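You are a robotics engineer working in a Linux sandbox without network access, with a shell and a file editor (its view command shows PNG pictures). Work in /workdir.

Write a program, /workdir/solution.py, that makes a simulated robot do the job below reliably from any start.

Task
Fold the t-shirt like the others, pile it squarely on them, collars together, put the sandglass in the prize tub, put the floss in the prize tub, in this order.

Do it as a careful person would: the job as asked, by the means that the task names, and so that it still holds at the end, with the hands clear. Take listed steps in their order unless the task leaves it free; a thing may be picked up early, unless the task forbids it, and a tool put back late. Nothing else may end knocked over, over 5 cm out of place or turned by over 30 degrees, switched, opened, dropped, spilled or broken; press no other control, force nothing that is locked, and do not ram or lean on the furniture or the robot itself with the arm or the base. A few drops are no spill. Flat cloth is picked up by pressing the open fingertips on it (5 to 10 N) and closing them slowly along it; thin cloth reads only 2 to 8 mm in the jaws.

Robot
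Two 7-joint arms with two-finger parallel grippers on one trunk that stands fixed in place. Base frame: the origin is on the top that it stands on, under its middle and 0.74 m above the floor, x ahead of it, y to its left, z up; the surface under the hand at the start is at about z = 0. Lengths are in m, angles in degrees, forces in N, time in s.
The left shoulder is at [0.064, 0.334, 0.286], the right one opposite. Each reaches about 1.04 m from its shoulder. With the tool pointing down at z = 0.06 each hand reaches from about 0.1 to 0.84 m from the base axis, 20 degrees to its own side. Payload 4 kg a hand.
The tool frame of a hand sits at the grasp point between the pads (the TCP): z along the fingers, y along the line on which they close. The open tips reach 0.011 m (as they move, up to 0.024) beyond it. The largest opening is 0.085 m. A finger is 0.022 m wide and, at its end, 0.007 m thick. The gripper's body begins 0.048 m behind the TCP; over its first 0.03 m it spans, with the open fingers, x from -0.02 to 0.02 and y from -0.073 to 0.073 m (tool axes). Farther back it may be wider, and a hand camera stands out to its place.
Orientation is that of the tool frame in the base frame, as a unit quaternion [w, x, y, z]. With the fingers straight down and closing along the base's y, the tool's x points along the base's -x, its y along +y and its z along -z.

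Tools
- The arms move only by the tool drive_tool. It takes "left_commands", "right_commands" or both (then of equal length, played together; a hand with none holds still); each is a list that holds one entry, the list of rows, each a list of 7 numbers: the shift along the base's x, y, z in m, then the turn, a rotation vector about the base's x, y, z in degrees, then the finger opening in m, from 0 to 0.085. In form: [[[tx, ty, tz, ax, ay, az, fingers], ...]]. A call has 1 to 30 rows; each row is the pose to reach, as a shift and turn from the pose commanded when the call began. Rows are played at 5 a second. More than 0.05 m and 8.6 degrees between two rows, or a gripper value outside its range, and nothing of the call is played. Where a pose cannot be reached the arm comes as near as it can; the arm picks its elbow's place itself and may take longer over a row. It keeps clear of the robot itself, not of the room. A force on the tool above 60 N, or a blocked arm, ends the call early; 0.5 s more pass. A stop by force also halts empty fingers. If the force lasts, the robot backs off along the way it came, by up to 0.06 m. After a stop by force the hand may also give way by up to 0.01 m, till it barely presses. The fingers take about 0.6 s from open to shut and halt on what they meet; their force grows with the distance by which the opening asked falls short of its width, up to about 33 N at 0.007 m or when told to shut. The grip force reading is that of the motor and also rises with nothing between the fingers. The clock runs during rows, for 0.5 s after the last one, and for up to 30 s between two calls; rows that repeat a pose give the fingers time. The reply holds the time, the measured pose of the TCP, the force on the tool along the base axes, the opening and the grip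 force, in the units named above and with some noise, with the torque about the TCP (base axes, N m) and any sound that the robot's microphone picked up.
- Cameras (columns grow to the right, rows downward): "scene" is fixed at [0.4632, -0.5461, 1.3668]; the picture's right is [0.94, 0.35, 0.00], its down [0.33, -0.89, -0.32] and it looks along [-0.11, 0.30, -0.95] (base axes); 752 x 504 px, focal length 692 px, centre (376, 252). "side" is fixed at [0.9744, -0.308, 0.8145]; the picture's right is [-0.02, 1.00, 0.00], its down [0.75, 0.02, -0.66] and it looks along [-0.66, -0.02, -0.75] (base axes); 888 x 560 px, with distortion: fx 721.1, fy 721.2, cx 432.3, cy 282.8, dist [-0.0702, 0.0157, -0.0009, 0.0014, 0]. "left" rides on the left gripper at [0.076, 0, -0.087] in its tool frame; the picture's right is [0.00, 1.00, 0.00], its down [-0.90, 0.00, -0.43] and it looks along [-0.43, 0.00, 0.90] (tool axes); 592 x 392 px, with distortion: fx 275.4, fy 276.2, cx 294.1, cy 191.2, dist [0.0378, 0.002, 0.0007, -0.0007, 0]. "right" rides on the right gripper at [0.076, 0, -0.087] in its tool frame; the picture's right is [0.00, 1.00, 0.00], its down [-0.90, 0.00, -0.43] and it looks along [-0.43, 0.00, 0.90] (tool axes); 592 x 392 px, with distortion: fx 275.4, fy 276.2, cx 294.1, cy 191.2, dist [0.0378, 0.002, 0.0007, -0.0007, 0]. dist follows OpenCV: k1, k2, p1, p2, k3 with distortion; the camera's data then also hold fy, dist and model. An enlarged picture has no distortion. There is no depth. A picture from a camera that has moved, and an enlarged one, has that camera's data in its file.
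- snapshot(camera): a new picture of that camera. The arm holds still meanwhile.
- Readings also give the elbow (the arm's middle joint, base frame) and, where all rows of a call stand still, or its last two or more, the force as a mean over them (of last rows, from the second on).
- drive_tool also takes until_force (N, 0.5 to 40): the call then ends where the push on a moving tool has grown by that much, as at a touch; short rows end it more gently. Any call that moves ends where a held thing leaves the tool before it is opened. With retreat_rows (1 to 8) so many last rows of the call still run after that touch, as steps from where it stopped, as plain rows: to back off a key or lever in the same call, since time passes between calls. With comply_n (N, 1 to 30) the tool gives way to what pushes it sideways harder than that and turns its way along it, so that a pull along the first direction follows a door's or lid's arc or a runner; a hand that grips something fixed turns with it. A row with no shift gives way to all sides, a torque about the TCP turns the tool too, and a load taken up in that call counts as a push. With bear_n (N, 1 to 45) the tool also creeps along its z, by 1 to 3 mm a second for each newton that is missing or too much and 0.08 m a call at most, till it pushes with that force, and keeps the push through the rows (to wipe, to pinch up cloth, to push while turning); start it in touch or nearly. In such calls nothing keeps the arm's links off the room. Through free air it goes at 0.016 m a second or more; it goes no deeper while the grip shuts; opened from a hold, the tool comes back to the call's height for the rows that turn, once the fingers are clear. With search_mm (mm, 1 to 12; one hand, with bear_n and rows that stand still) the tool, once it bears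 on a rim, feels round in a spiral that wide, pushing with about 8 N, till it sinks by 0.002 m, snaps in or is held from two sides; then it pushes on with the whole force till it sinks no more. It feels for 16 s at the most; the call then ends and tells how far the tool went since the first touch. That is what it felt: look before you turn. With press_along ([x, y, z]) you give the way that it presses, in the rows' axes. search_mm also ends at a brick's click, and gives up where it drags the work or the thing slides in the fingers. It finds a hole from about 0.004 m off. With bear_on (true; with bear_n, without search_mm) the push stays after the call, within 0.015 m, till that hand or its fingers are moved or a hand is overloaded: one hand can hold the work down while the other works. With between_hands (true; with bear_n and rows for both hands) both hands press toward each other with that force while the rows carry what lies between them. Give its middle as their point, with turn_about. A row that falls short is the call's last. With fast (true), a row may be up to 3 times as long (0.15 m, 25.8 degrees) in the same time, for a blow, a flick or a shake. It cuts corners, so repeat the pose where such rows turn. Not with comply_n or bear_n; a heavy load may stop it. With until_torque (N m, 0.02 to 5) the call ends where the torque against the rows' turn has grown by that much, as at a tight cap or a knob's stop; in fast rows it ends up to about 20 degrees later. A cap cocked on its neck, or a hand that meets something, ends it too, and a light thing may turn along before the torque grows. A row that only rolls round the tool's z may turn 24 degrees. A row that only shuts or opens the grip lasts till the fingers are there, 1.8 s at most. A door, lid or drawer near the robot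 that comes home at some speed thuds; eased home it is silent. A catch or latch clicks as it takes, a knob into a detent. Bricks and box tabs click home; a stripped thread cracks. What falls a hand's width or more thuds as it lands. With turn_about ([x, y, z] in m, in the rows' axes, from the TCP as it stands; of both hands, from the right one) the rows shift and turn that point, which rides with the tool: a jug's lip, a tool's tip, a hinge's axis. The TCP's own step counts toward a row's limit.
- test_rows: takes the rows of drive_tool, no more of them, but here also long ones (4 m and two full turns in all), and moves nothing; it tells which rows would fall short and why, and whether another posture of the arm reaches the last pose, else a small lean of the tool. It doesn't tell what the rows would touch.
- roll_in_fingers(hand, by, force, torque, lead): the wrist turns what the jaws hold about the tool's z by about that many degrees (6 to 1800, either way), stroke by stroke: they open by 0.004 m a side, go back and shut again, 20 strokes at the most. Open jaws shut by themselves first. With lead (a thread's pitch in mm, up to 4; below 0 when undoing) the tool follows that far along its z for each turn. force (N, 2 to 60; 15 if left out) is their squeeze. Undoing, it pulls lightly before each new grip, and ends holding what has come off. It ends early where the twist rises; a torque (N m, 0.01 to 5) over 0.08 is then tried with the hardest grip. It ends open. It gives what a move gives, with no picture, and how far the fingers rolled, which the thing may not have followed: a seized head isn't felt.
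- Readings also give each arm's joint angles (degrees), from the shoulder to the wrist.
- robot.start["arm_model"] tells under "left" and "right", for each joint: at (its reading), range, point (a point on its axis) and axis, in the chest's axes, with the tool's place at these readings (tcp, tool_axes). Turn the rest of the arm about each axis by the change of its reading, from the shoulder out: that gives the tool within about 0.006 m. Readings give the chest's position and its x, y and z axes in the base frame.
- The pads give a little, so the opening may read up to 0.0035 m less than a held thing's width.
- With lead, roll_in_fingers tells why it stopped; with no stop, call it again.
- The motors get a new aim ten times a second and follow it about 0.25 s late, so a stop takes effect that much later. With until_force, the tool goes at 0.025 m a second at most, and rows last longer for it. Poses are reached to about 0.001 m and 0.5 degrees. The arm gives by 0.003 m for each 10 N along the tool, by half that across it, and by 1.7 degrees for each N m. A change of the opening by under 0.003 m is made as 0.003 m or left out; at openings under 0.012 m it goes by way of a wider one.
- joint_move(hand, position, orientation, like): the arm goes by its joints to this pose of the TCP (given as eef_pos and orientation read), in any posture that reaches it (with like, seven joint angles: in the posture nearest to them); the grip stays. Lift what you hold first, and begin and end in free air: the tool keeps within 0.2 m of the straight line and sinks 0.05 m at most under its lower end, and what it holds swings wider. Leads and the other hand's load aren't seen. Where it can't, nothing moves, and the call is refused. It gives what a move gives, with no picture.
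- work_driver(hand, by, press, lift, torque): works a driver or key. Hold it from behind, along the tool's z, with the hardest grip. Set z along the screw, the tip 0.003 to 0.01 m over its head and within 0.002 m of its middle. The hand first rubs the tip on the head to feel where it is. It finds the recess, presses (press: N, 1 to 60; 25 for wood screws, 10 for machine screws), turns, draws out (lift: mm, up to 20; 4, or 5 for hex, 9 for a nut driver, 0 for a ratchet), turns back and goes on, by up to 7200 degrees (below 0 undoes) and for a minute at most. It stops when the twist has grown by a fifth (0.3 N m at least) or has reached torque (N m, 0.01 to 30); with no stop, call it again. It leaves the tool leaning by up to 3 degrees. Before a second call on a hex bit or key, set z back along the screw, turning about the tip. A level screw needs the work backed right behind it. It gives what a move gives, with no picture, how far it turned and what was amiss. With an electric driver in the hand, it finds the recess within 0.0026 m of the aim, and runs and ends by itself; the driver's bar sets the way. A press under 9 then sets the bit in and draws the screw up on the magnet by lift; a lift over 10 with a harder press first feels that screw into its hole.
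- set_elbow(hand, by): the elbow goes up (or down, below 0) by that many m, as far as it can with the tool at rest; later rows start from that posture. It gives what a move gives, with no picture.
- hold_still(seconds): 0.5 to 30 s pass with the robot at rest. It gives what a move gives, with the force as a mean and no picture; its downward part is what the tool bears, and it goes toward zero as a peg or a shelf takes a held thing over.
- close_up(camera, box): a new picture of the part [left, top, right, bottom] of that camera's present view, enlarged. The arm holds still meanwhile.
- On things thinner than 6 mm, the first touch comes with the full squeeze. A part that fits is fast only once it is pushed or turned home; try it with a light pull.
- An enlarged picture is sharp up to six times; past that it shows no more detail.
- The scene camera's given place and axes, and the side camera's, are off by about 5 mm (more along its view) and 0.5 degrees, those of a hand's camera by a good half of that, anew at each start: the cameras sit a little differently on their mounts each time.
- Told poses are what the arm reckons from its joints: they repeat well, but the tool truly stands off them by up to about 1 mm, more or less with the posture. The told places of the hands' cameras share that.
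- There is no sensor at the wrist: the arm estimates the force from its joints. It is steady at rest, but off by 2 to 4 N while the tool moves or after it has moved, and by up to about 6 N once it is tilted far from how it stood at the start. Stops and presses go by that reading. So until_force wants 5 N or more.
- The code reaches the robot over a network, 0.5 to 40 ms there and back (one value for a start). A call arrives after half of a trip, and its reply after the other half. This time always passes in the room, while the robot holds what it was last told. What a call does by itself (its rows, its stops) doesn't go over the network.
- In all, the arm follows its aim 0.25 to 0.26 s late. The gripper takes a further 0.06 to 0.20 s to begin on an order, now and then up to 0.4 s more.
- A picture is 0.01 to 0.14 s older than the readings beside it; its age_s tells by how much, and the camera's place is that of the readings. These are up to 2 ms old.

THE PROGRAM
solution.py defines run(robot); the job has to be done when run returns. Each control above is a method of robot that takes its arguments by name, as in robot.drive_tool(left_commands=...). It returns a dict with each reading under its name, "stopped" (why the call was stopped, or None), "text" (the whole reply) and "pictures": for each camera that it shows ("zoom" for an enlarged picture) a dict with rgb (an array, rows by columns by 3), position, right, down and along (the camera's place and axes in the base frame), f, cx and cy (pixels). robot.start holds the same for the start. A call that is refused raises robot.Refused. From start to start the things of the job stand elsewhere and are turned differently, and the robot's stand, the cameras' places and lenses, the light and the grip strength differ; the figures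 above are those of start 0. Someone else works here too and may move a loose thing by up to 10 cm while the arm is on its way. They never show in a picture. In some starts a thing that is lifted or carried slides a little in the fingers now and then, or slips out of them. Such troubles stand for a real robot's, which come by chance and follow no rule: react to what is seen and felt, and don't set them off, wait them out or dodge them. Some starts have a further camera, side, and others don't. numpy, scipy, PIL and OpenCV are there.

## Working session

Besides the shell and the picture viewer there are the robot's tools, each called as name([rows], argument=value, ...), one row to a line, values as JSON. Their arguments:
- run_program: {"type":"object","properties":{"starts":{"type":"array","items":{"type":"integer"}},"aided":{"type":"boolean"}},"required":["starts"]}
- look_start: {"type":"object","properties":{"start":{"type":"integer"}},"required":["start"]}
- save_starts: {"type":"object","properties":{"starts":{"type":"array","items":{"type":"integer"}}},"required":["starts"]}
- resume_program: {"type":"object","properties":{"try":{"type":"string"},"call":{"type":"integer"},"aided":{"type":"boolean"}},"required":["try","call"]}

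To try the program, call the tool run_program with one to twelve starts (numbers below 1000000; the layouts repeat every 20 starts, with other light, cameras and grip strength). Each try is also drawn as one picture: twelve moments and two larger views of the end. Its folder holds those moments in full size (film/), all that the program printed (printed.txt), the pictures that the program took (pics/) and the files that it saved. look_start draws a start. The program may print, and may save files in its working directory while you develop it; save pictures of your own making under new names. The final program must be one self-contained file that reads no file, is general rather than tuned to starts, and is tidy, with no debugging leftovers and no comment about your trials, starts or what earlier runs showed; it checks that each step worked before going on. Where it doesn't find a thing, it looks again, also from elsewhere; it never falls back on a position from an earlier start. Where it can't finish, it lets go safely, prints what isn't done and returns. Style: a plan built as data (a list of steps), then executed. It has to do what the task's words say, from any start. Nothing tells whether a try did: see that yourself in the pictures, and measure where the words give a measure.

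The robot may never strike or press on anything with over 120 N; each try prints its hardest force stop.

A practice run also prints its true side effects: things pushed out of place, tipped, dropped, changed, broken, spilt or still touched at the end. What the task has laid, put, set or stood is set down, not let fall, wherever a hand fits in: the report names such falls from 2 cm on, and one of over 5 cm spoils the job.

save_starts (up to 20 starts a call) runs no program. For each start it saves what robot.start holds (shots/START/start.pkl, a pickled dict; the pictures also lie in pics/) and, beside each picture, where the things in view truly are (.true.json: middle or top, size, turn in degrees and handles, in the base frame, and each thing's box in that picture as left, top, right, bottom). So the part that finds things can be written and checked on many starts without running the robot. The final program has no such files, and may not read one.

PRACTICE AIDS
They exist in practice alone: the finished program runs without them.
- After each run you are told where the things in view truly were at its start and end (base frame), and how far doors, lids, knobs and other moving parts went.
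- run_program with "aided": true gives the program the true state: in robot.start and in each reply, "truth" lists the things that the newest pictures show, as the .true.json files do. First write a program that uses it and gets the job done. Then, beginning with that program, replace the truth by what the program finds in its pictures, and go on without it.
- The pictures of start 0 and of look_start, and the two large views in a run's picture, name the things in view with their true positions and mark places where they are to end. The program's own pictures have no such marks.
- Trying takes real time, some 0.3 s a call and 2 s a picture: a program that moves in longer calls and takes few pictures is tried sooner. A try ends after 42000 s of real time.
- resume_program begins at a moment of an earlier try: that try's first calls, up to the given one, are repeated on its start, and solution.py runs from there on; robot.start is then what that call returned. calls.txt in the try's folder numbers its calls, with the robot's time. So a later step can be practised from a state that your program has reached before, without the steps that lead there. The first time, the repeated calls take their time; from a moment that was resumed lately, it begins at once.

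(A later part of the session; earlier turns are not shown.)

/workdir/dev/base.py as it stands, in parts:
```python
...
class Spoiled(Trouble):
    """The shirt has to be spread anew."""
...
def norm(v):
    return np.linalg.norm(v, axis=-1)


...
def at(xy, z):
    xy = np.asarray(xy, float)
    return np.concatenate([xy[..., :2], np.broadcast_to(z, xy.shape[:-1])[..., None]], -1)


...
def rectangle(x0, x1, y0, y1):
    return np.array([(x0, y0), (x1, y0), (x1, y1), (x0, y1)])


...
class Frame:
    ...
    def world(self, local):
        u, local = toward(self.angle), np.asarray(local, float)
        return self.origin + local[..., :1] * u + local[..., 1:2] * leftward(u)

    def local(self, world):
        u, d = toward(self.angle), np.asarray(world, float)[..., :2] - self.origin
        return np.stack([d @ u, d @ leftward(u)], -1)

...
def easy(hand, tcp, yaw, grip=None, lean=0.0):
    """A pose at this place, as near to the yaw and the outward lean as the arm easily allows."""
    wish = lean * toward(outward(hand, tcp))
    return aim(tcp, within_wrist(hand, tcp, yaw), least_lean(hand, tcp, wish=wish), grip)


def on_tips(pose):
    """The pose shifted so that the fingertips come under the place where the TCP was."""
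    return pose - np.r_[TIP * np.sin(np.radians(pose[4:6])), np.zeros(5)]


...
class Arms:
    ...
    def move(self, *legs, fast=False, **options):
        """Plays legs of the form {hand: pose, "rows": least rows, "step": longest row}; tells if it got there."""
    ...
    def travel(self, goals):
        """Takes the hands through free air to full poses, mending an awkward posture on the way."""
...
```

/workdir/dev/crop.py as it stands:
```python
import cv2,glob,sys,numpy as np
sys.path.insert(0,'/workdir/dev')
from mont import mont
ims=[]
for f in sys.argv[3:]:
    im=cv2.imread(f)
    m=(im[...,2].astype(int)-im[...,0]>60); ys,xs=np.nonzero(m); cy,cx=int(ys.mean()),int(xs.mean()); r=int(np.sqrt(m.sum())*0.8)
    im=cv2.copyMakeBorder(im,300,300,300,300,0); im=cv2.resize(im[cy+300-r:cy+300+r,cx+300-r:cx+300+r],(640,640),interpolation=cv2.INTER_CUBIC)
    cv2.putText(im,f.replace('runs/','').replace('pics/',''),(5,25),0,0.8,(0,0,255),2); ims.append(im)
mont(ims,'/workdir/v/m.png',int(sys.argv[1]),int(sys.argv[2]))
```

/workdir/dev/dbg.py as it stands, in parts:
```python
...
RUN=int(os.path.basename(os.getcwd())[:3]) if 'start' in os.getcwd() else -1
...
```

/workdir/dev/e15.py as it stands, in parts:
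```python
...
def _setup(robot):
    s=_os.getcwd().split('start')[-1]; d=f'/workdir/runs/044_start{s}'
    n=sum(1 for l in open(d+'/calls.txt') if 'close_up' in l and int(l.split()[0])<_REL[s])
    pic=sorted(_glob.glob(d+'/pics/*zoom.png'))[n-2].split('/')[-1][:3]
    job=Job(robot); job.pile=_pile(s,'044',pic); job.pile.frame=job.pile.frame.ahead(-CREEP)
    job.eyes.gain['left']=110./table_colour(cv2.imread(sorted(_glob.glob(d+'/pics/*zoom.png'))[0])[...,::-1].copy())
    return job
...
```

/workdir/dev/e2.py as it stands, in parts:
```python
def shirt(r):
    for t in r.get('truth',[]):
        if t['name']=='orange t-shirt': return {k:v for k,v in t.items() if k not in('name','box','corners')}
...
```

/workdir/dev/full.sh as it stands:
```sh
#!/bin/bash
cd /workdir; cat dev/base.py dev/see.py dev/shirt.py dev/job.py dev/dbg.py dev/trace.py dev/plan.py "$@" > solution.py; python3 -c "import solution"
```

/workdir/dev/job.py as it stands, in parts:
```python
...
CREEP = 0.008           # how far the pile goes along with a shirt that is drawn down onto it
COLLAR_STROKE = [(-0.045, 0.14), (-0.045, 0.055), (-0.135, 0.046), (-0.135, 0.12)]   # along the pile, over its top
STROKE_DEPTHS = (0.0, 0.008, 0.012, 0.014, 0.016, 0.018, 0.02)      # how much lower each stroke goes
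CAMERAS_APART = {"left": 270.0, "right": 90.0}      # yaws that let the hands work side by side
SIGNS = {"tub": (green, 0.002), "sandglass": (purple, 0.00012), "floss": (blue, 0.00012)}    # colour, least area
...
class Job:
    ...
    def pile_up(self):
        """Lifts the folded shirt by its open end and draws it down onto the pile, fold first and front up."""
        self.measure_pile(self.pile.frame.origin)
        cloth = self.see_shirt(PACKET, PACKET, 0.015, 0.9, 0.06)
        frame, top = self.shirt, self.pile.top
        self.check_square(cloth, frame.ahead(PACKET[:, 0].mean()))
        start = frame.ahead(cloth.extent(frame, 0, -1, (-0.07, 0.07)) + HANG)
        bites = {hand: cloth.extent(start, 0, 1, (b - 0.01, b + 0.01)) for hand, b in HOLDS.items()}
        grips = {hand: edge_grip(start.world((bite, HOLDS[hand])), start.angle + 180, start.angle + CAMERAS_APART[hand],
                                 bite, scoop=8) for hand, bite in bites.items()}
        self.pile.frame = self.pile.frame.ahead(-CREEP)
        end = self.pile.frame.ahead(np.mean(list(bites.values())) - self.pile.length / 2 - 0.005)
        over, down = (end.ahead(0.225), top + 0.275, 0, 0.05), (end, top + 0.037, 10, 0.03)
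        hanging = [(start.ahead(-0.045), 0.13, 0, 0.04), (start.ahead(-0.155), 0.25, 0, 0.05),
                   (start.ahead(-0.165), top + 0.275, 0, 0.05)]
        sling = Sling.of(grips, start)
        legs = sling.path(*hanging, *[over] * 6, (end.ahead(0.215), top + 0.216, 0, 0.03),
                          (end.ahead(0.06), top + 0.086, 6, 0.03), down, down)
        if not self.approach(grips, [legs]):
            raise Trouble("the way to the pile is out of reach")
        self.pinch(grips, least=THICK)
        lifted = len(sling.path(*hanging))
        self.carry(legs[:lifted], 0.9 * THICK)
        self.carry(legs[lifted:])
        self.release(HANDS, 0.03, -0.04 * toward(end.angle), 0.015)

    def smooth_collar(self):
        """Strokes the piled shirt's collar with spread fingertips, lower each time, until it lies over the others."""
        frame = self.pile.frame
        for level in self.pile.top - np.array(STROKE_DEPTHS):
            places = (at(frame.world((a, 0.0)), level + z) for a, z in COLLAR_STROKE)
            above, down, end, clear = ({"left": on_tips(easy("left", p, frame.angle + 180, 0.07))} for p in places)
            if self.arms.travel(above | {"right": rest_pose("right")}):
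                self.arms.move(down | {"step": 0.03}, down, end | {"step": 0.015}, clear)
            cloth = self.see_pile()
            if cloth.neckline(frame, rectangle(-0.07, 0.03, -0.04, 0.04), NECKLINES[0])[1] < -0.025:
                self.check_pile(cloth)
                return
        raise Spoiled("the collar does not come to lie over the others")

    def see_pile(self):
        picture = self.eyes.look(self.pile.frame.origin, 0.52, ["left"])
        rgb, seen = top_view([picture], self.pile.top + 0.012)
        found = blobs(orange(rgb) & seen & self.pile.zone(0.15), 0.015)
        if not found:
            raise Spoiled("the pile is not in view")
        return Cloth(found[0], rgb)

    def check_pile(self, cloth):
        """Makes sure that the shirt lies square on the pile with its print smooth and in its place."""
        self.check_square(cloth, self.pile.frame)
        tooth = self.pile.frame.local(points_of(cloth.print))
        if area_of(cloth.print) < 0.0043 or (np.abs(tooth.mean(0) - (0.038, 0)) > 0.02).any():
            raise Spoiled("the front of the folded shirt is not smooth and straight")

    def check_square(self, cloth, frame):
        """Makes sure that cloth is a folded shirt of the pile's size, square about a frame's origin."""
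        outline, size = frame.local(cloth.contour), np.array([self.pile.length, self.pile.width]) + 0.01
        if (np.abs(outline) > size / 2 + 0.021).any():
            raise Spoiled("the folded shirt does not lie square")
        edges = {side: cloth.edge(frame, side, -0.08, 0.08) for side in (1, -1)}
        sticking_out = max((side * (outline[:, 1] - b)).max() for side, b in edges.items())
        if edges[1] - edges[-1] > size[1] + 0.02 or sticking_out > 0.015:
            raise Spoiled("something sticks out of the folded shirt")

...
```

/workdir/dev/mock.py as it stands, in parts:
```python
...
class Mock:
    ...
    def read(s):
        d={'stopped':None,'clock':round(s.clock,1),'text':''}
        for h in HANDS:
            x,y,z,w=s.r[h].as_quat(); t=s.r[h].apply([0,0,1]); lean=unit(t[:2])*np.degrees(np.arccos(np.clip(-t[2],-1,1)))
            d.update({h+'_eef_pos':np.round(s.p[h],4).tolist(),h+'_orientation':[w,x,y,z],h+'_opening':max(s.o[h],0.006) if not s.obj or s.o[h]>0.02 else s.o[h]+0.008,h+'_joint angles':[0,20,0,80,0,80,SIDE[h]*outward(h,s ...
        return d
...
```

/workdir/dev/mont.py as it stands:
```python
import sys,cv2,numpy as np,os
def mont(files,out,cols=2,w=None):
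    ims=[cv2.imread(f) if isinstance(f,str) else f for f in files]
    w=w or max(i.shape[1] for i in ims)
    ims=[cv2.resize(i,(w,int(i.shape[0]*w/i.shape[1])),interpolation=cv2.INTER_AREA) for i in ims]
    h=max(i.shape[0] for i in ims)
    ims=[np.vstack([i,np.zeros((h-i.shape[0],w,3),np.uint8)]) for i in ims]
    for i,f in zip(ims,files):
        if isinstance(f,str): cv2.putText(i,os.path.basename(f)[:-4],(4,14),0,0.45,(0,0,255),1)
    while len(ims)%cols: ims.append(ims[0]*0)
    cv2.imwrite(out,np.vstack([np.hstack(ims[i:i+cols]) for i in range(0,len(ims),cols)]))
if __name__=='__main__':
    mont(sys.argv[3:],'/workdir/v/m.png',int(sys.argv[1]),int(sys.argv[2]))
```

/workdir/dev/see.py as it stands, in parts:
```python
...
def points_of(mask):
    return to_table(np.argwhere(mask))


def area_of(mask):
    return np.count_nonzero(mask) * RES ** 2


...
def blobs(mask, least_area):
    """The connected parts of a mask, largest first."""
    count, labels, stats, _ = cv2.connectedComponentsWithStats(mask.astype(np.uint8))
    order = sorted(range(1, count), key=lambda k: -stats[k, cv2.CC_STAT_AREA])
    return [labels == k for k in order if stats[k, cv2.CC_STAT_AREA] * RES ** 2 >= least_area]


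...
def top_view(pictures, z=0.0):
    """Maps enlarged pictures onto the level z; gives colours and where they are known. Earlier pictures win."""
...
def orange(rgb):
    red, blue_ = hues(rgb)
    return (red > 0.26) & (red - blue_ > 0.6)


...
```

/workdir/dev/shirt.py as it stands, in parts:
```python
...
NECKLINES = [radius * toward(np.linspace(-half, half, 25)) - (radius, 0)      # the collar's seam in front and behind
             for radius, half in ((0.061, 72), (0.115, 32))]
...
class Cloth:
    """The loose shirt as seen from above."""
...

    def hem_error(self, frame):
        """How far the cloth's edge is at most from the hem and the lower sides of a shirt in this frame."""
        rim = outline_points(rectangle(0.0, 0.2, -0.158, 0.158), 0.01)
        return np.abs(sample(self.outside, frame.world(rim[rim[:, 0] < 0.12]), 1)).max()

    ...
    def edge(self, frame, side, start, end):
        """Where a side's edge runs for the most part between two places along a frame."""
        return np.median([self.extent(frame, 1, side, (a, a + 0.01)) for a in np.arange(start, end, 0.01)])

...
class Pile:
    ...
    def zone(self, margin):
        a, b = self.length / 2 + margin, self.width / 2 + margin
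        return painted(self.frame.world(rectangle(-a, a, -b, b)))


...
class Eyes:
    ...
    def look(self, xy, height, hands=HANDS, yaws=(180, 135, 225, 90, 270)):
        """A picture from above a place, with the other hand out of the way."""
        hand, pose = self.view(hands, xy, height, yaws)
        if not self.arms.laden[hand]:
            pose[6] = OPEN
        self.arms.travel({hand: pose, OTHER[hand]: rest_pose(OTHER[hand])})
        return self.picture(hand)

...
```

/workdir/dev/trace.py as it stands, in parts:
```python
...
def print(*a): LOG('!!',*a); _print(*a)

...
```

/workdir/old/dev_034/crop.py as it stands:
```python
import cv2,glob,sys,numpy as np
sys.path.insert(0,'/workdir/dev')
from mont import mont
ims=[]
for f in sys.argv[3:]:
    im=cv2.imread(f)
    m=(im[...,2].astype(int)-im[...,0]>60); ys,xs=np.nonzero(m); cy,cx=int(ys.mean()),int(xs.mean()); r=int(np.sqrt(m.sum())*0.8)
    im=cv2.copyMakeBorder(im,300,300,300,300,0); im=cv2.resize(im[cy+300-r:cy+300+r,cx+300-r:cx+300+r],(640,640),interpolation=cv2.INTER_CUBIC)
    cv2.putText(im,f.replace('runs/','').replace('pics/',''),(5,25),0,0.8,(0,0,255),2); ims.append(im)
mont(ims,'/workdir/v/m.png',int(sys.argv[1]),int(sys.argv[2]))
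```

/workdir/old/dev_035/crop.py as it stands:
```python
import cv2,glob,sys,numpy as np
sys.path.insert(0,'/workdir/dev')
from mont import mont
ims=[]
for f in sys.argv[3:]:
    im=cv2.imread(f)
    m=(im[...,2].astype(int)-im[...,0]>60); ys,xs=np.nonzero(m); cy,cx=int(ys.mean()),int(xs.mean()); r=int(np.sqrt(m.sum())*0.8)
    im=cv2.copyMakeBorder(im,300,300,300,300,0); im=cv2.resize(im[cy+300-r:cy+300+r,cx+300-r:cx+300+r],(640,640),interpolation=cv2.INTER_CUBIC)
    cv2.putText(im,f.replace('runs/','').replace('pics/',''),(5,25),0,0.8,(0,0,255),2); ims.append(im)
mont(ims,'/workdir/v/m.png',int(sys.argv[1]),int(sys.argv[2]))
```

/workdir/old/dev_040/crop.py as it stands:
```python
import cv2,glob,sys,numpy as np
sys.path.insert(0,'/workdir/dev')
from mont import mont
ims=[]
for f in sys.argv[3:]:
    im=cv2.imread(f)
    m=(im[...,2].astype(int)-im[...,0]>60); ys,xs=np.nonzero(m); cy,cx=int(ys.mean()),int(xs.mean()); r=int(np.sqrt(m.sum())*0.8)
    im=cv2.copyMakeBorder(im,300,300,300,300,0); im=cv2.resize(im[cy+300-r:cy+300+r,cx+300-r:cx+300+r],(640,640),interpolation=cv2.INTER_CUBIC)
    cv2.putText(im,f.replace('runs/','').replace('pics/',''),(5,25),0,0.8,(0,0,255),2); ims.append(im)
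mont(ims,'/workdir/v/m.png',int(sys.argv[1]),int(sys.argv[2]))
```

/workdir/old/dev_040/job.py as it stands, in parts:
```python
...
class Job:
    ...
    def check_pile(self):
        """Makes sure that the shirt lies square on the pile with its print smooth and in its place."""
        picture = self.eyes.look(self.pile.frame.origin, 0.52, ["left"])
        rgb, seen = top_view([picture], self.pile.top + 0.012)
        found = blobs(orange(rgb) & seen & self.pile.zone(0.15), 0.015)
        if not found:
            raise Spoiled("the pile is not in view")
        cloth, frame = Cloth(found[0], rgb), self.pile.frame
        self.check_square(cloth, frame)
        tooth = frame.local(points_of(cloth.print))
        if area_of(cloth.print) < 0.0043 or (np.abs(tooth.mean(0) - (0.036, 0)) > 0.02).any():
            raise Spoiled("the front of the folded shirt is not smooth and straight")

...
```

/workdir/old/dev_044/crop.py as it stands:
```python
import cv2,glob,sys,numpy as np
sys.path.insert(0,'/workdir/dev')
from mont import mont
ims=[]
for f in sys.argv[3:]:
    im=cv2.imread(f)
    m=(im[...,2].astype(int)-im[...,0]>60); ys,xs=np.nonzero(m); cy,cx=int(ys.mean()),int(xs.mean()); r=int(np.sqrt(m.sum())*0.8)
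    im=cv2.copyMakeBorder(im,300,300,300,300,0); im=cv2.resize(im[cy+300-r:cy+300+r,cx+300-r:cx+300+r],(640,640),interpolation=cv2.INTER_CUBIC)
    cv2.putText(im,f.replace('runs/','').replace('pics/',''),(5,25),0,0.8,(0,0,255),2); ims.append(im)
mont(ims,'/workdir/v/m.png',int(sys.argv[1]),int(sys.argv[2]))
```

View /workdir/v/m.png

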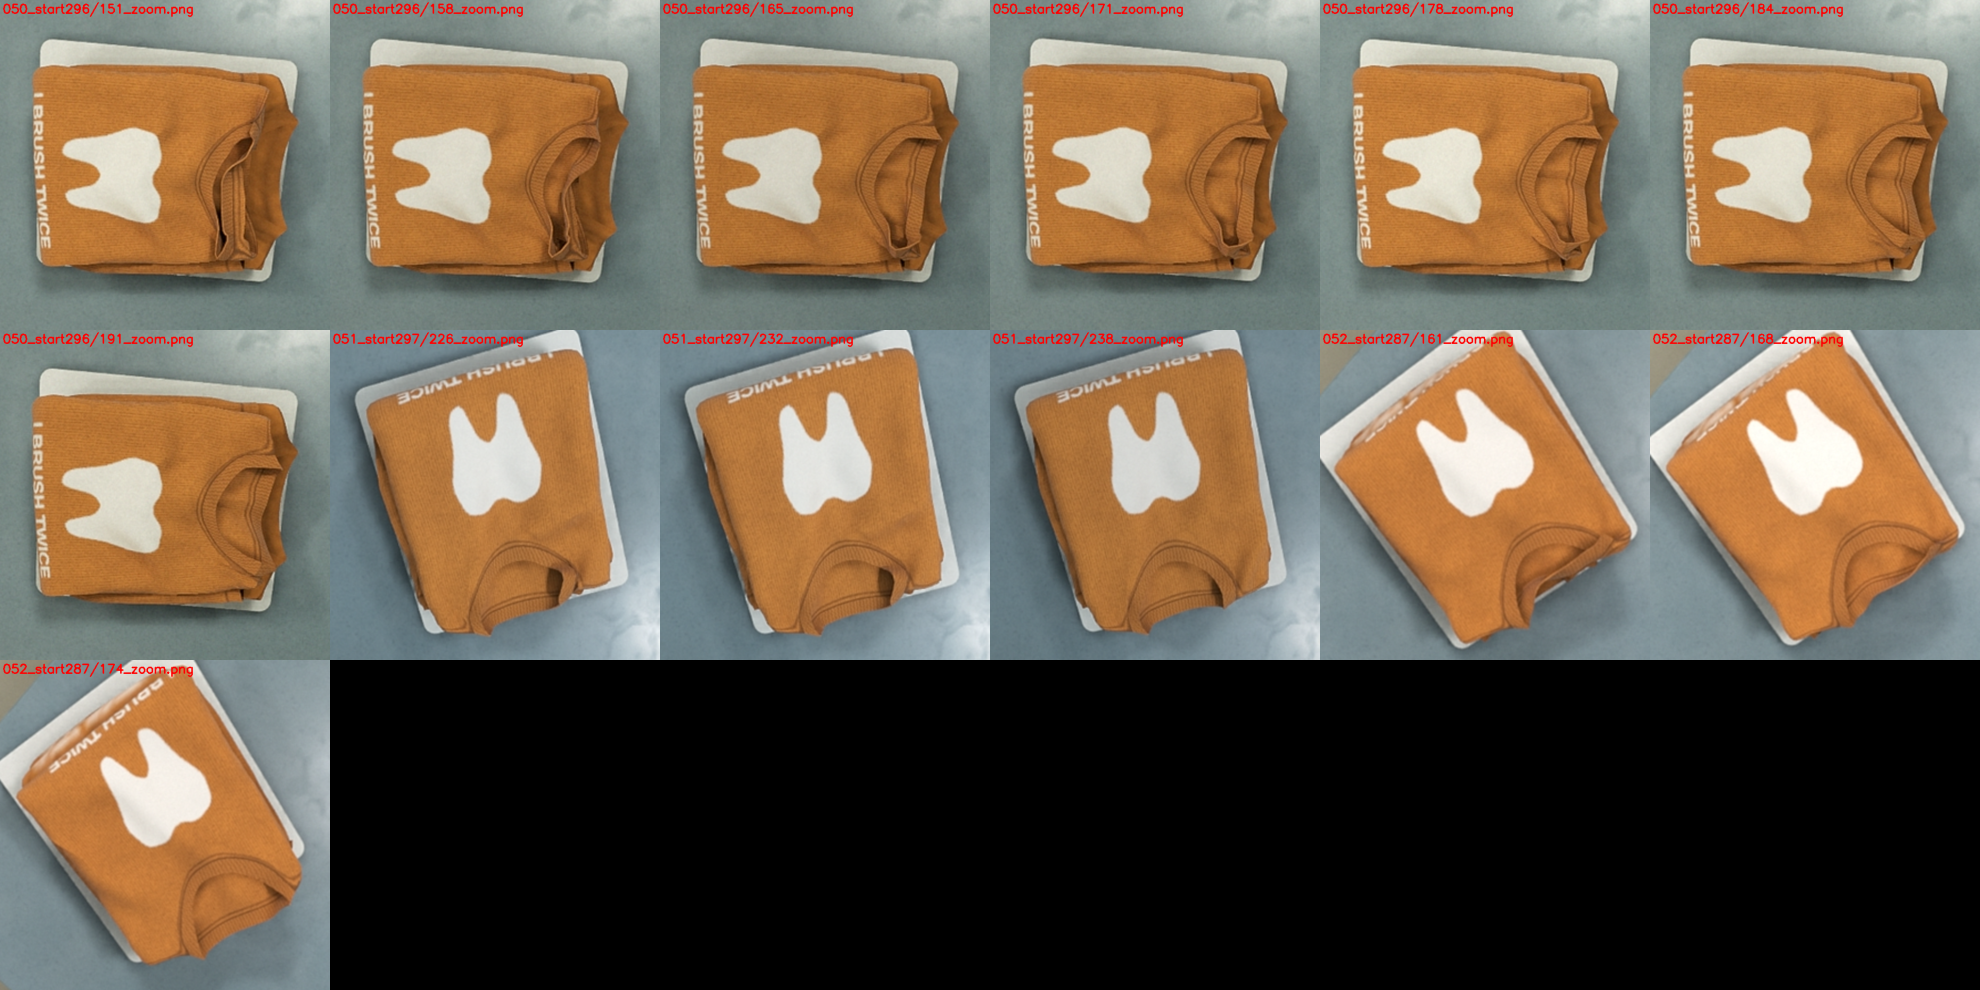

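```bash
cd /workdir; python3 - <<'EOF'
import re
p='dev/job.py'; s=open(p).read()
old=s[s.index('COLLAR_STROKE = '):s.index('CAMERAS_APART = ')]
new='''COLLAR_STROKE = [(-0.04, 0.14), (-0.04, 0.055), (-0.108, 0.049), (-0.108, 0.12)]     # along the pile, over its top
STROKE_DEPTHS = np.arange(-0.008, 0.023, 0.003)     # how much lower each stroke goes
FLAT = 0.009            # a stroke that goes so much lower leaves nothing of the collar standing
'''
s=s.replace(old,new)
old=s[s.index('    def smooth_collar'):s.index('    def check_square')]
new='''    def smooth_collar(self):
        """Strokes the piled shirt's collar, lower each time, until it lies over the others and is flat or taut."""
        frame = self.pile.frame
        before = self.see_pile().print_place(frame)
        for depth in STROKE_DEPTHS:
            self.stroke(frame, self.pile.top - depth)
            cloth = self.see_pile()
            taut = norm(cloth.print_place(frame) - before) > 0.004
            _, neckline = cloth.neckline(frame, rectangle(-0.07, 0.03, -0.04, 0.04), NECKLINES[0])
            if neckline < -0.025 and (taut or depth > FLAT):
                self.check_pile(cloth)
                return
        raise Spoiled("the collar does not come to lie over the others")

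    def stroke(self, frame, level):
        """Draws spread fingertips over the collar as far as the pile's edge."""
        places = (at(frame.world((a, 0.0)), level + z) for a, z in COLLAR_STROKE)
        above, down, end, clear = ({"left": on_tips(easy("left", p, frame.angle + 180, 0.07))} for p in places)
        if self.arms.travel(above):
            self.arms.move(down | {"step": 0.03}, down, end | {"step": 0.015}, end, clear)

    def see_pile(self):
        picture = self.eyes.look(self.pile.frame.origin, 0.52, ["left"])
        rgb, seen = top_view([picture], self.pile.top + 0.012)
        found = [Cloth(blob, rgb) for blob in blobs(orange(rgb) & seen & self.pile.zone(0.15), 0.015)[:1]]
        if not found or not found[0].print.any():
            raise Spoiled("the shirt's front does not show on the pile")
        return found[0]

    def check_pile(self, cloth):
        """Makes sure that the shirt lies square on the pile with its print smooth and in its place."""
        self.check_square(cloth, self.pile.frame)
        if area_of(cloth.print) < 0.0043 or (np.abs(cloth.print_place(self.pile.frame) - (0.038, 0)) > 0.02).any():
            raise Spoiled("the front of the folded shirt is not smooth and straight")

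'''
s=s.replace(old,new); open(p,'w').write(s)
p='dev/shirt.py'; s=open(p).read()
s=s.replace('''    def hem_error(self, frame):''','''    def print_place(self, frame):
        return frame.local(points_of(self.print)).mean(0)

    def hem_error(self, frame):''',1); open(p,'w').write(s)
EOF
grep -n "COLLAR_STROKE\|FLAT" dev/*.py | grep -v "^dev/e"
cat > dev/e17.py <<'EOF'
exec(open('/workdir/dev/e15.py').read().split('#RUN')[0])
def run(robot):
    job=_setup(robot)
    try: job.smooth_collar()
    except Trouble as e: print(e)
EOF
dev/full.sh dev/e17.py
```

```text
dev/brief.py:11:            v=l.split(); out.append('[%s %s h%s%s%s]'%(v[2],v[4],v[6],' FLAT'*(v[8]=='True'),' UP'*(v[10]=='True')))
dev/job.py:9:COLLAR_STROKE = [(-0.04, 0.14), (-0.04, 0.055), (-0.108, 0.049), (-0.108, 0.12)]     # along the pile, over its top
dev/job.py:11:FLAT = 0.009            # a stroke that goes so much lower leaves nothing of the collar standing
dev/job.py:517:            if neckline < -0.025 and (taut or depth > FLAT):
dev/job.py:524:        places = (at(frame.world((a, 0.0)), level + z) for a, z in COLLAR_STROKE)
```

resume_program(try="044_start287", call=124, aided=true)

```text
start 287: the program ran to its end; ended at 256 s after 46 calls; force stops 0; side effects: none; picture: runs/053_start287/film.png
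truly, at the start (base frame, m): orange t-shirt middle [0.42, -0.033, 0.035], its own corners (two of the hem, then the upper outer ends) [[0.413, -0.077, 0.001], [0.393, -0.027, 0.002], [0.411, 0.083, 0.001], [0.478, -0.073, 0.001]], the middle of its top edge [0.421, -0.003, 0.056], 18% lying open; sandglass middle [0.539, -0.237, 0.041], turned -90.0 degrees; prize tub top [0.397, -0.289, 0.006], turned 73.0 degrees; floss middle [0.538, -0.299, 0.027], turned -90.0 degrees
truly, at the end (base frame, m): orange t-shirt middle [0.499, 0.399, 0.065], its own corners (two of the hem, then the upper outer ends) [[0.396, 0.4, 0.068], [0.405, 0.451, 0.062], [0.507, 0.444, 0.061], [0.501, 0.355, 0.06]], the middle of its top edge [0.381, 0.412, 0.069], 27% lying open; sandglass middle [0.539, -0.237, 0.041], turned -90.0 degrees; prize tub top [0.397, -0.289, 0.006], turned 73.0 degrees; floss middle [0.538, -0.299, 0.027], turned -90.0 degrees; prize tub middle [0.397, -0.289, 0.019], turned 73.0 degrees; white gift tray middle [0.539, -0.271, 0.006], turned -90.0 degrees; folded orange t-shirt middle [0.5, 0.402, 0.041], turned 80.0 degrees; folded orange t-shirt middle [0.502, 0.403, 0.02], turned 78.0 degrees; white pile board middle [0.511, 0.396, 0.005], turned 79.0 degrees; locker six door middle [0.194, 0.778, 0.367], turned to 0.0 degrees (shut 0.0, open 88.0)
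truly, parts that move: locker six door turns from 0 (shut) to 88 (open) degrees: 0 at the start, 0 to 0 on the way, 0 at the end
neck 0.87 -0.048 a -0.114 0.111 tooth 0.035 -0.017
neck 0.85 -0.048 a -0.114 0.110 tooth 0.035 -0.017
neck 0.90 -0.048 a -0.114 0.110 tooth 0.035 -0.017
neck 0.91 -0.048 a -0.118 0.110 tooth 0.036 -0.017
neck 0.93 -0.048 a -0.119 0.110 tooth 0.036 -0.017
neck 0.88 -0.046 a -0.118 0.110 tooth 0.036 -0.017
neck 0.89 -0.048 a -0.119 0.110 tooth 0.036 -0.016
neck 0.91 -0.052 a -0.125 0.111 tooth 0.032 -0.016
```

resume_program(try="044_start297", call=178, aided=true)

```text
start 297: the program ran to its end; ended at 364 s after 29 calls; force stops 0; side effects: none; picture: runs/054_start297/film.png
truly, at the start (base frame, m): orange t-shirt middle [0.47, 0.067, 0.035], its own corners (two of the hem, then the upper outer ends) [[0.463, 0.023, 0.001], [0.443, 0.073, 0.002], [0.461, 0.183, 0.001], [0.528, 0.027, 0.001]], the middle of its top edge [0.471, 0.097, 0.056], 18% lying open; sandglass middle [0.609, -0.221, 0.041], turned 104.0 degrees; prize tub top [0.435, -0.248, 0.006], turned 74.0 degrees; floss middle [0.594, -0.161, 0.027], turned 104.0 degrees; prize tub middle [0.435, -0.248, 0.019], turned 74.0 degrees; white gift tray middle [0.601, -0.188, 0.006], turned 104.0 degrees
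truly, at the end (base frame, m): orange t-shirt middle [0.493, 0.515, 0.064], its own corners (two of the hem, then the upper outer ends) [[0.411, 0.461, 0.061], [0.399, 0.528, 0.06], [0.489, 0.573, 0.06], [0.463, 0.539, 0.072]], the middle of its top edge [0.382, 0.489, 0.053], 28% lying open; sandglass middle [0.609, -0.221, 0.041], turned 104.0 degrees; prize tub top [0.435, -0.248, 0.006], turned 74.0 degrees; floss middle [0.594, -0.161, 0.027], turned 104.0 degrees; prize tub middle [0.435, -0.248, 0.019], turned 74.0 degrees; white gift tray middle [0.601, -0.188, 0.006], turned 104.0 degrees; folded orange t-shirt middle [0.488, 0.513, 0.041], turned 108.0 degrees; folded orange t-shirt middle [0.49, 0.506, 0.02], turned 105.0 degrees; white pile board middle [0.498, 0.512, 0.005], turned 105.0 degrees
neck 0.77 -0.046 a -0.115 0.109 tooth 0.033 -0.007
neck 0.78 -0.046 a -0.115 0.109 tooth 0.033 -0.007
neck 0.74 -0.046 a -0.115 0.109 tooth 0.033 -0.007
neck 0.73 -0.044 a -0.115 0.109 tooth 0.033 -0.007
neck 0.73 -0.052 a -0.118 0.109 tooth 0.029 -0.006
```

resume_program(try="044_start296", call=113, aided=true)

```text
start 296: the program ran to its end; ended at 264 s after 46 calls; force stops 0; side effects: none; picture: runs/055_start296/film.png
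truly, at the start (base frame, m): orange t-shirt middle [0.423, -0.011, 0.032], its own corners (two of the hem, then the upper outer ends) [[0.344, -0.015, 0.001], [0.416, -0.007, 0.001], [0.472, -0.109, 0.001], [0.368, 0.066, 0.001]], the middle of its top edge [0.507, -0.033, 0.005], 20% lying open; sandglass middle [0.585, -0.325, 0.041], turned -98.0 degrees; prize tub top [0.405, -0.319, 0.006], turned 55.0 degrees; floss middle [0.575, -0.386, 0.027], turned -98.0 degrees; white gift tray middle [0.58, -0.358, 0.006], turned -98.0 degrees; prize tub middle [0.405, -0.319, 0.019], turned 55.0 degrees
truly, at the end (base frame, m): orange t-shirt middle [0.437, 0.384, 0.064], its own corners (two of the hem, then the upper outer ends) [[0.337, 0.355, 0.06], [0.352, 0.416, 0.065], [0.431, 0.405, 0.067], [0.443, 0.356, 0.061]], the middle of its top edge [0.329, 0.398, 0.053], 26% lying open; sandglass middle [0.585, -0.325, 0.041], turned -98.0 degrees; prize tub top [0.405, -0.319, 0.006], turned 55.0 degrees; floss middle [0.575, -0.386, 0.027], turned -98.0 degrees; prize tub middle [0.405, -0.319, 0.019], turned 55.0 degrees; white gift tray middle [0.58, -0.358, 0.006], turned -98.0 degrees; folded orange t-shirt middle [0.407, 0.384, 0.041], turned 87.0 degrees; folded orange t-shirt middle [0.409, 0.384, 0.02], turned 84.0 degrees; white pile board middle [0.422, 0.379, 0.005], turned 85.0 degrees
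neck 0.98 -0.040 a -0.110 0.124 tooth 0.047 0.006
neck 0.98 -0.044 a -0.110 0.124 tooth 0.047 0.006
neck 0.96 -0.044 a -0.110 0.124 tooth 0.047 0.006
neck 0.94 -0.030 a -0.110 0.124 tooth 0.047 0.006
neck 0.92 -0.030 a -0.110 0.124 tooth 0.047 0.006
neck 0.86 -0.042 a -0.111 0.124 tooth 0.046 0.006
neck 0.89 -0.044 a -0.110 0.124 tooth 0.047 0.006
neck 0.90 -0.032 a -0.110 0.124 tooth 0.046 0.006
```

```bash
cd /workdir; python3 dev/crop.py 6 330 runs/053_*/pics/*zoom.png runs/054_*/pics/*zoom.png runs/055_*/pics/*zoom.png
```

```text
(no output)
```

View /workdir/v/m.png

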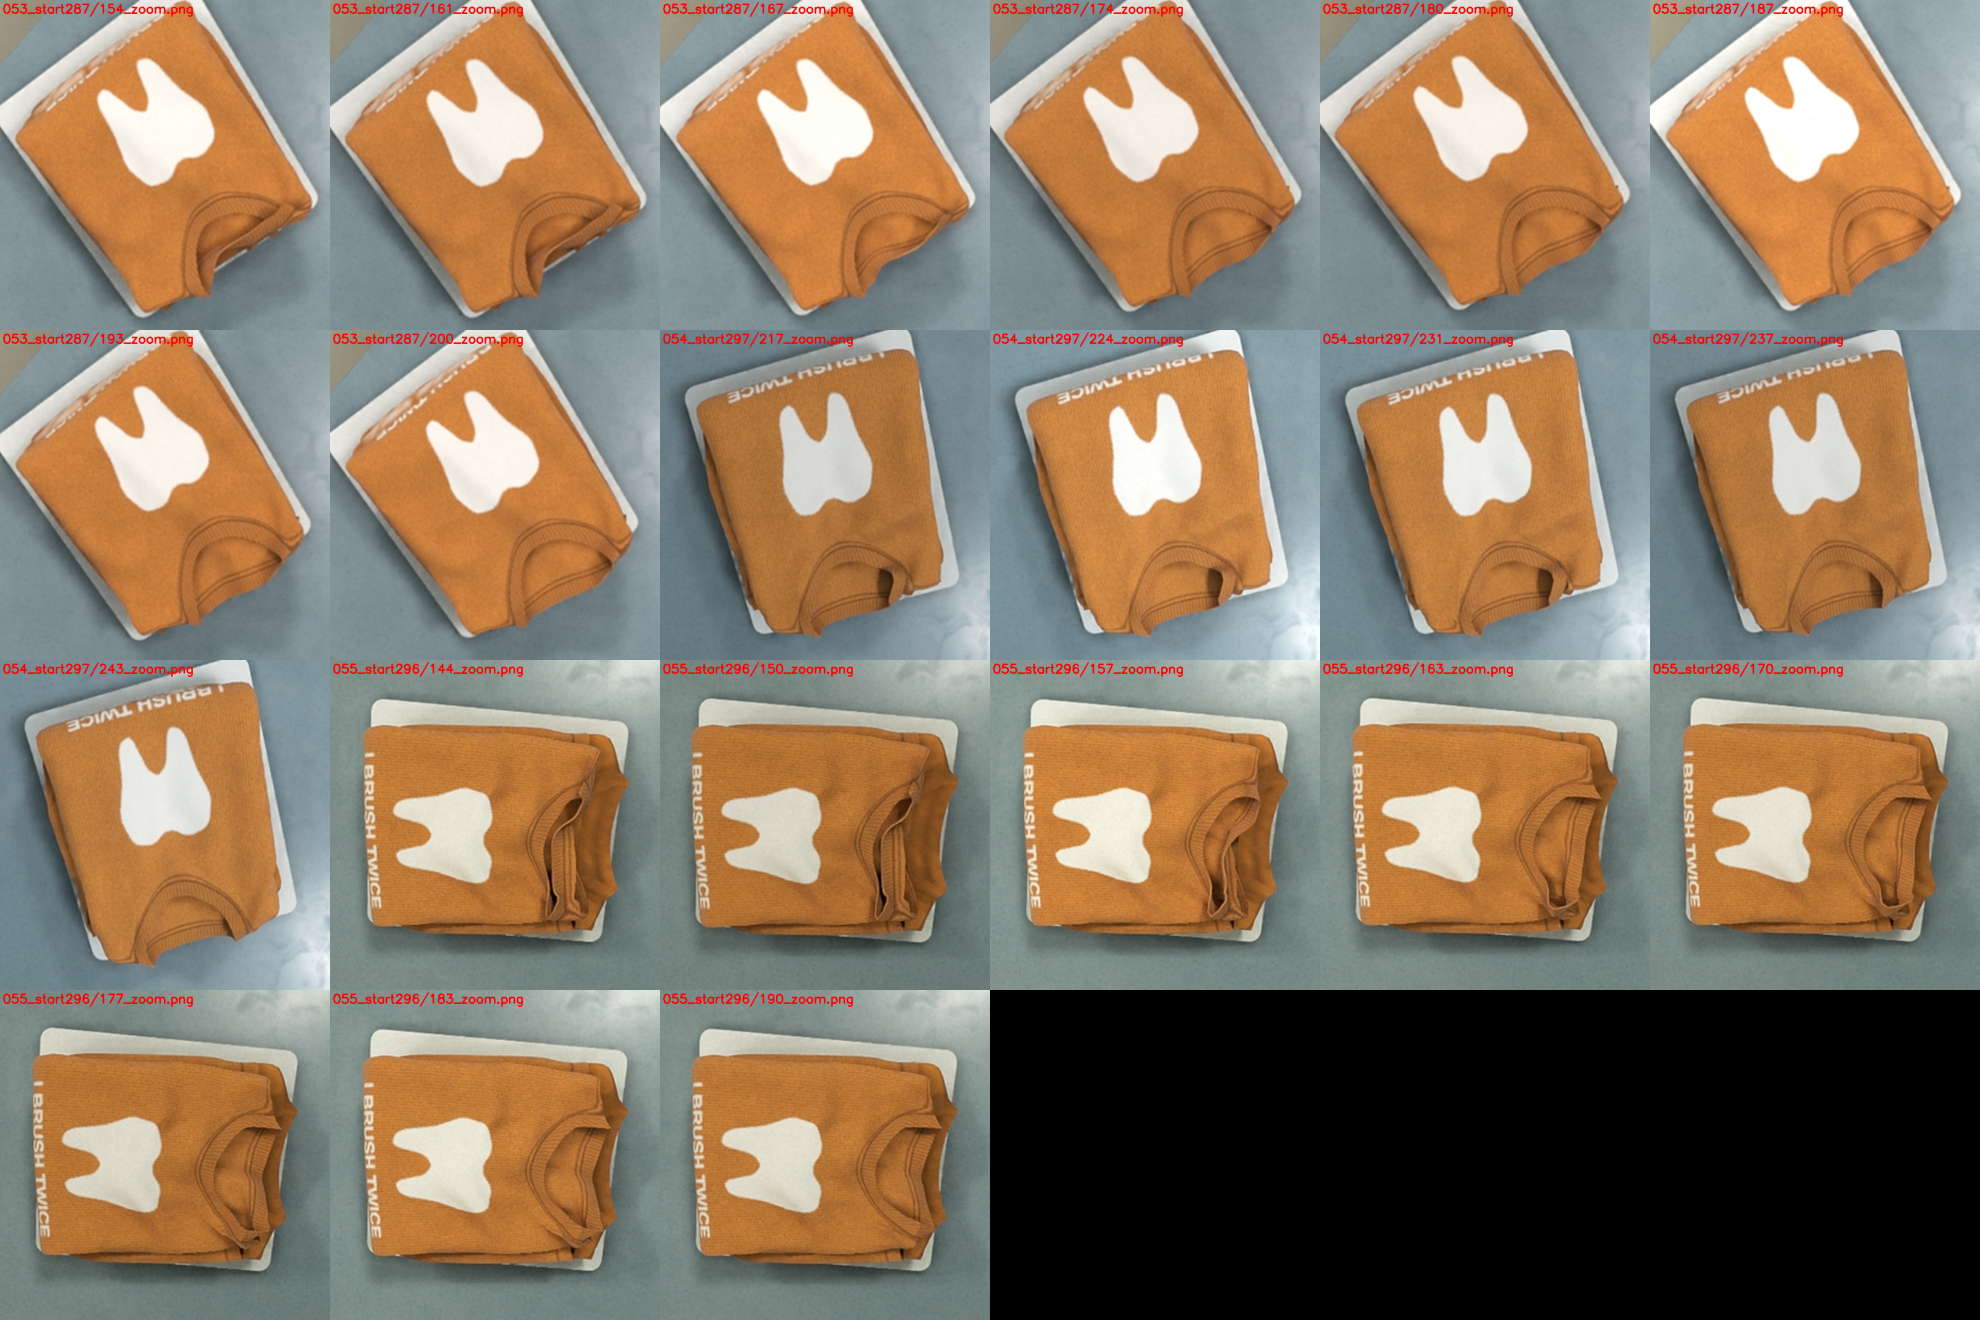

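```bash
cd /workdir; python3 - <<'EOF'
p='dev/job.py'; s=open(p).read()
for a,b in (("- self.pile.length / 2 - 0.005)","- self.pile.length / 2 - 0.009)"),("(-0.108, 0.049), (-0.108, 0.12)","(-0.106, 0.049), (-0.106, 0.12)"),("- (0.038, 0))","- (0.036, 0))")):
    assert s.count(a)==1; s=s.replace(a,b)
open(p,'w').write(s)
EOF
cat dev/base.py dev/see.py dev/shirt.py dev/job.py dev/plan.py > solution.py; python3 -c "import solution"; awk 'length>120' solution.py; python3 -m pyflakes solution.py 2>&1 | head; cp solution.py old/clean_056.py; diff old/clean_044.py solution.py
```

```text
python3.13: No module named pyflakes
554a555,557
>     def print_place(self, frame):
>         return frame.local(points_of(self.print)).mean(0)
> 
736,737c739,741
< COLLAR_STROKE = [(-0.045, 0.14), (-0.045, 0.055), (-0.135, 0.046), (-0.135, 0.12)]   # along the pile, over its top
< STROKE_DEPTHS = (0.0, 0.008, 0.012, 0.014, 0.016, 0.018, 0.02)      # how much lower each stroke goes
---
> COLLAR_STROKE = [(-0.04, 0.14), (-0.04, 0.055), (-0.106, 0.049), (-0.106, 0.12)]     # along the pile, over its top
> STROKE_DEPTHS = np.arange(-0.008, 0.023, 0.003)     # how much lower each stroke goes
> FLAT = 0.009            # a stroke that goes so much lower leaves nothing of the collar standing
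1219c1223
<         end = self.pile.frame.ahead(np.mean(list(bites.values())) - self.pile.length / 2 - 0.005)
---
>         end = self.pile.frame.ahead(np.mean(list(bites.values())) - self.pile.length / 2 - 0.009)
1235c1239
<         """Strokes the piled shirt's collar with spread fingertips, lower each time, until it lies over the others."""
---
>         """Strokes the piled shirt's collar, lower each time, until it lies over the others and is flat or taut."""
1237,1241c1241,1243
<         for level in self.pile.top - np.array(STROKE_DEPTHS):
<             places = (at(frame.world((a, 0.0)), level + z) for a, z in COLLAR_STROKE)
<             above, down, end, clear = ({"left": on_tips(easy("left", p, frame.angle + 180, 0.07))} for p in places)
<             if self.arms.travel(above | {"right": rest_pose("right")}):
<                 self.arms.move(down | {"step": 0.03}, down, end | {"step": 0.015}, clear)
---
>         before = self.see_pile().print_place(frame)
>         for depth in STROKE_DEPTHS:
>             self.stroke(frame, self.pile.top - depth)
1243c1245,1247
<             if cloth.neckline(frame, rectangle(-0.07, 0.03, -0.04, 0.04), NECKLINES[0])[1] < -0.025:
---
>             taut = norm(cloth.print_place(frame) - before) > 0.004
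>             _, neckline = cloth.neckline(frame, rectangle(-0.07, 0.03, -0.04, 0.04), NECKLINES[0])
>             if neckline < -0.025 and (taut or depth > FLAT):
1247a1252,1258
>     def stroke(self, frame, level):
>         """Draws spread fingertips over the collar as far as the pile's edge."""
>         places = (at(frame.world((a, 0.0)), level + z) for a, z in COLLAR_STROKE)
>         above, down, end, clear = ({"left": on_tips(easy("left", p, frame.angle + 180, 0.07))} for p in places)
>         if self.arms.travel(above):
>             self.arms.move(down | {"step": 0.03}, down, end | {"step": 0.015}, end, clear)
> 
1251,1254c1262,1265
<         found = blobs(orange(rgb) & seen & self.pile.zone(0.15), 0.015)
<         if not found:
<             raise Spoiled("the pile is not in view")
<         return Cloth(found[0], rgb)
---
>         found = [Cloth(blob, rgb) for blob in blobs(orange(rgb) & seen & self.pile.zone(0.15), 0.015)[:1]]
>         if not found or not found[0].print.any():
>             raise Spoiled("the shirt's front does not show on the pile")
>         return found[0]
1259,1260c1270
<         tooth = self.pile.frame.local(points_of(cloth.print))
<         if area_of(cloth.print) < 0.0043 or (np.abs(tooth.mean(0) - (0.038, 0)) > 0.02).any():
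---
>         if area_of(cloth.print) < 0.0043 or (np.abs(cloth.print_place(self.pile.frame) - (0.036, 0)) > 0.02).any():
```

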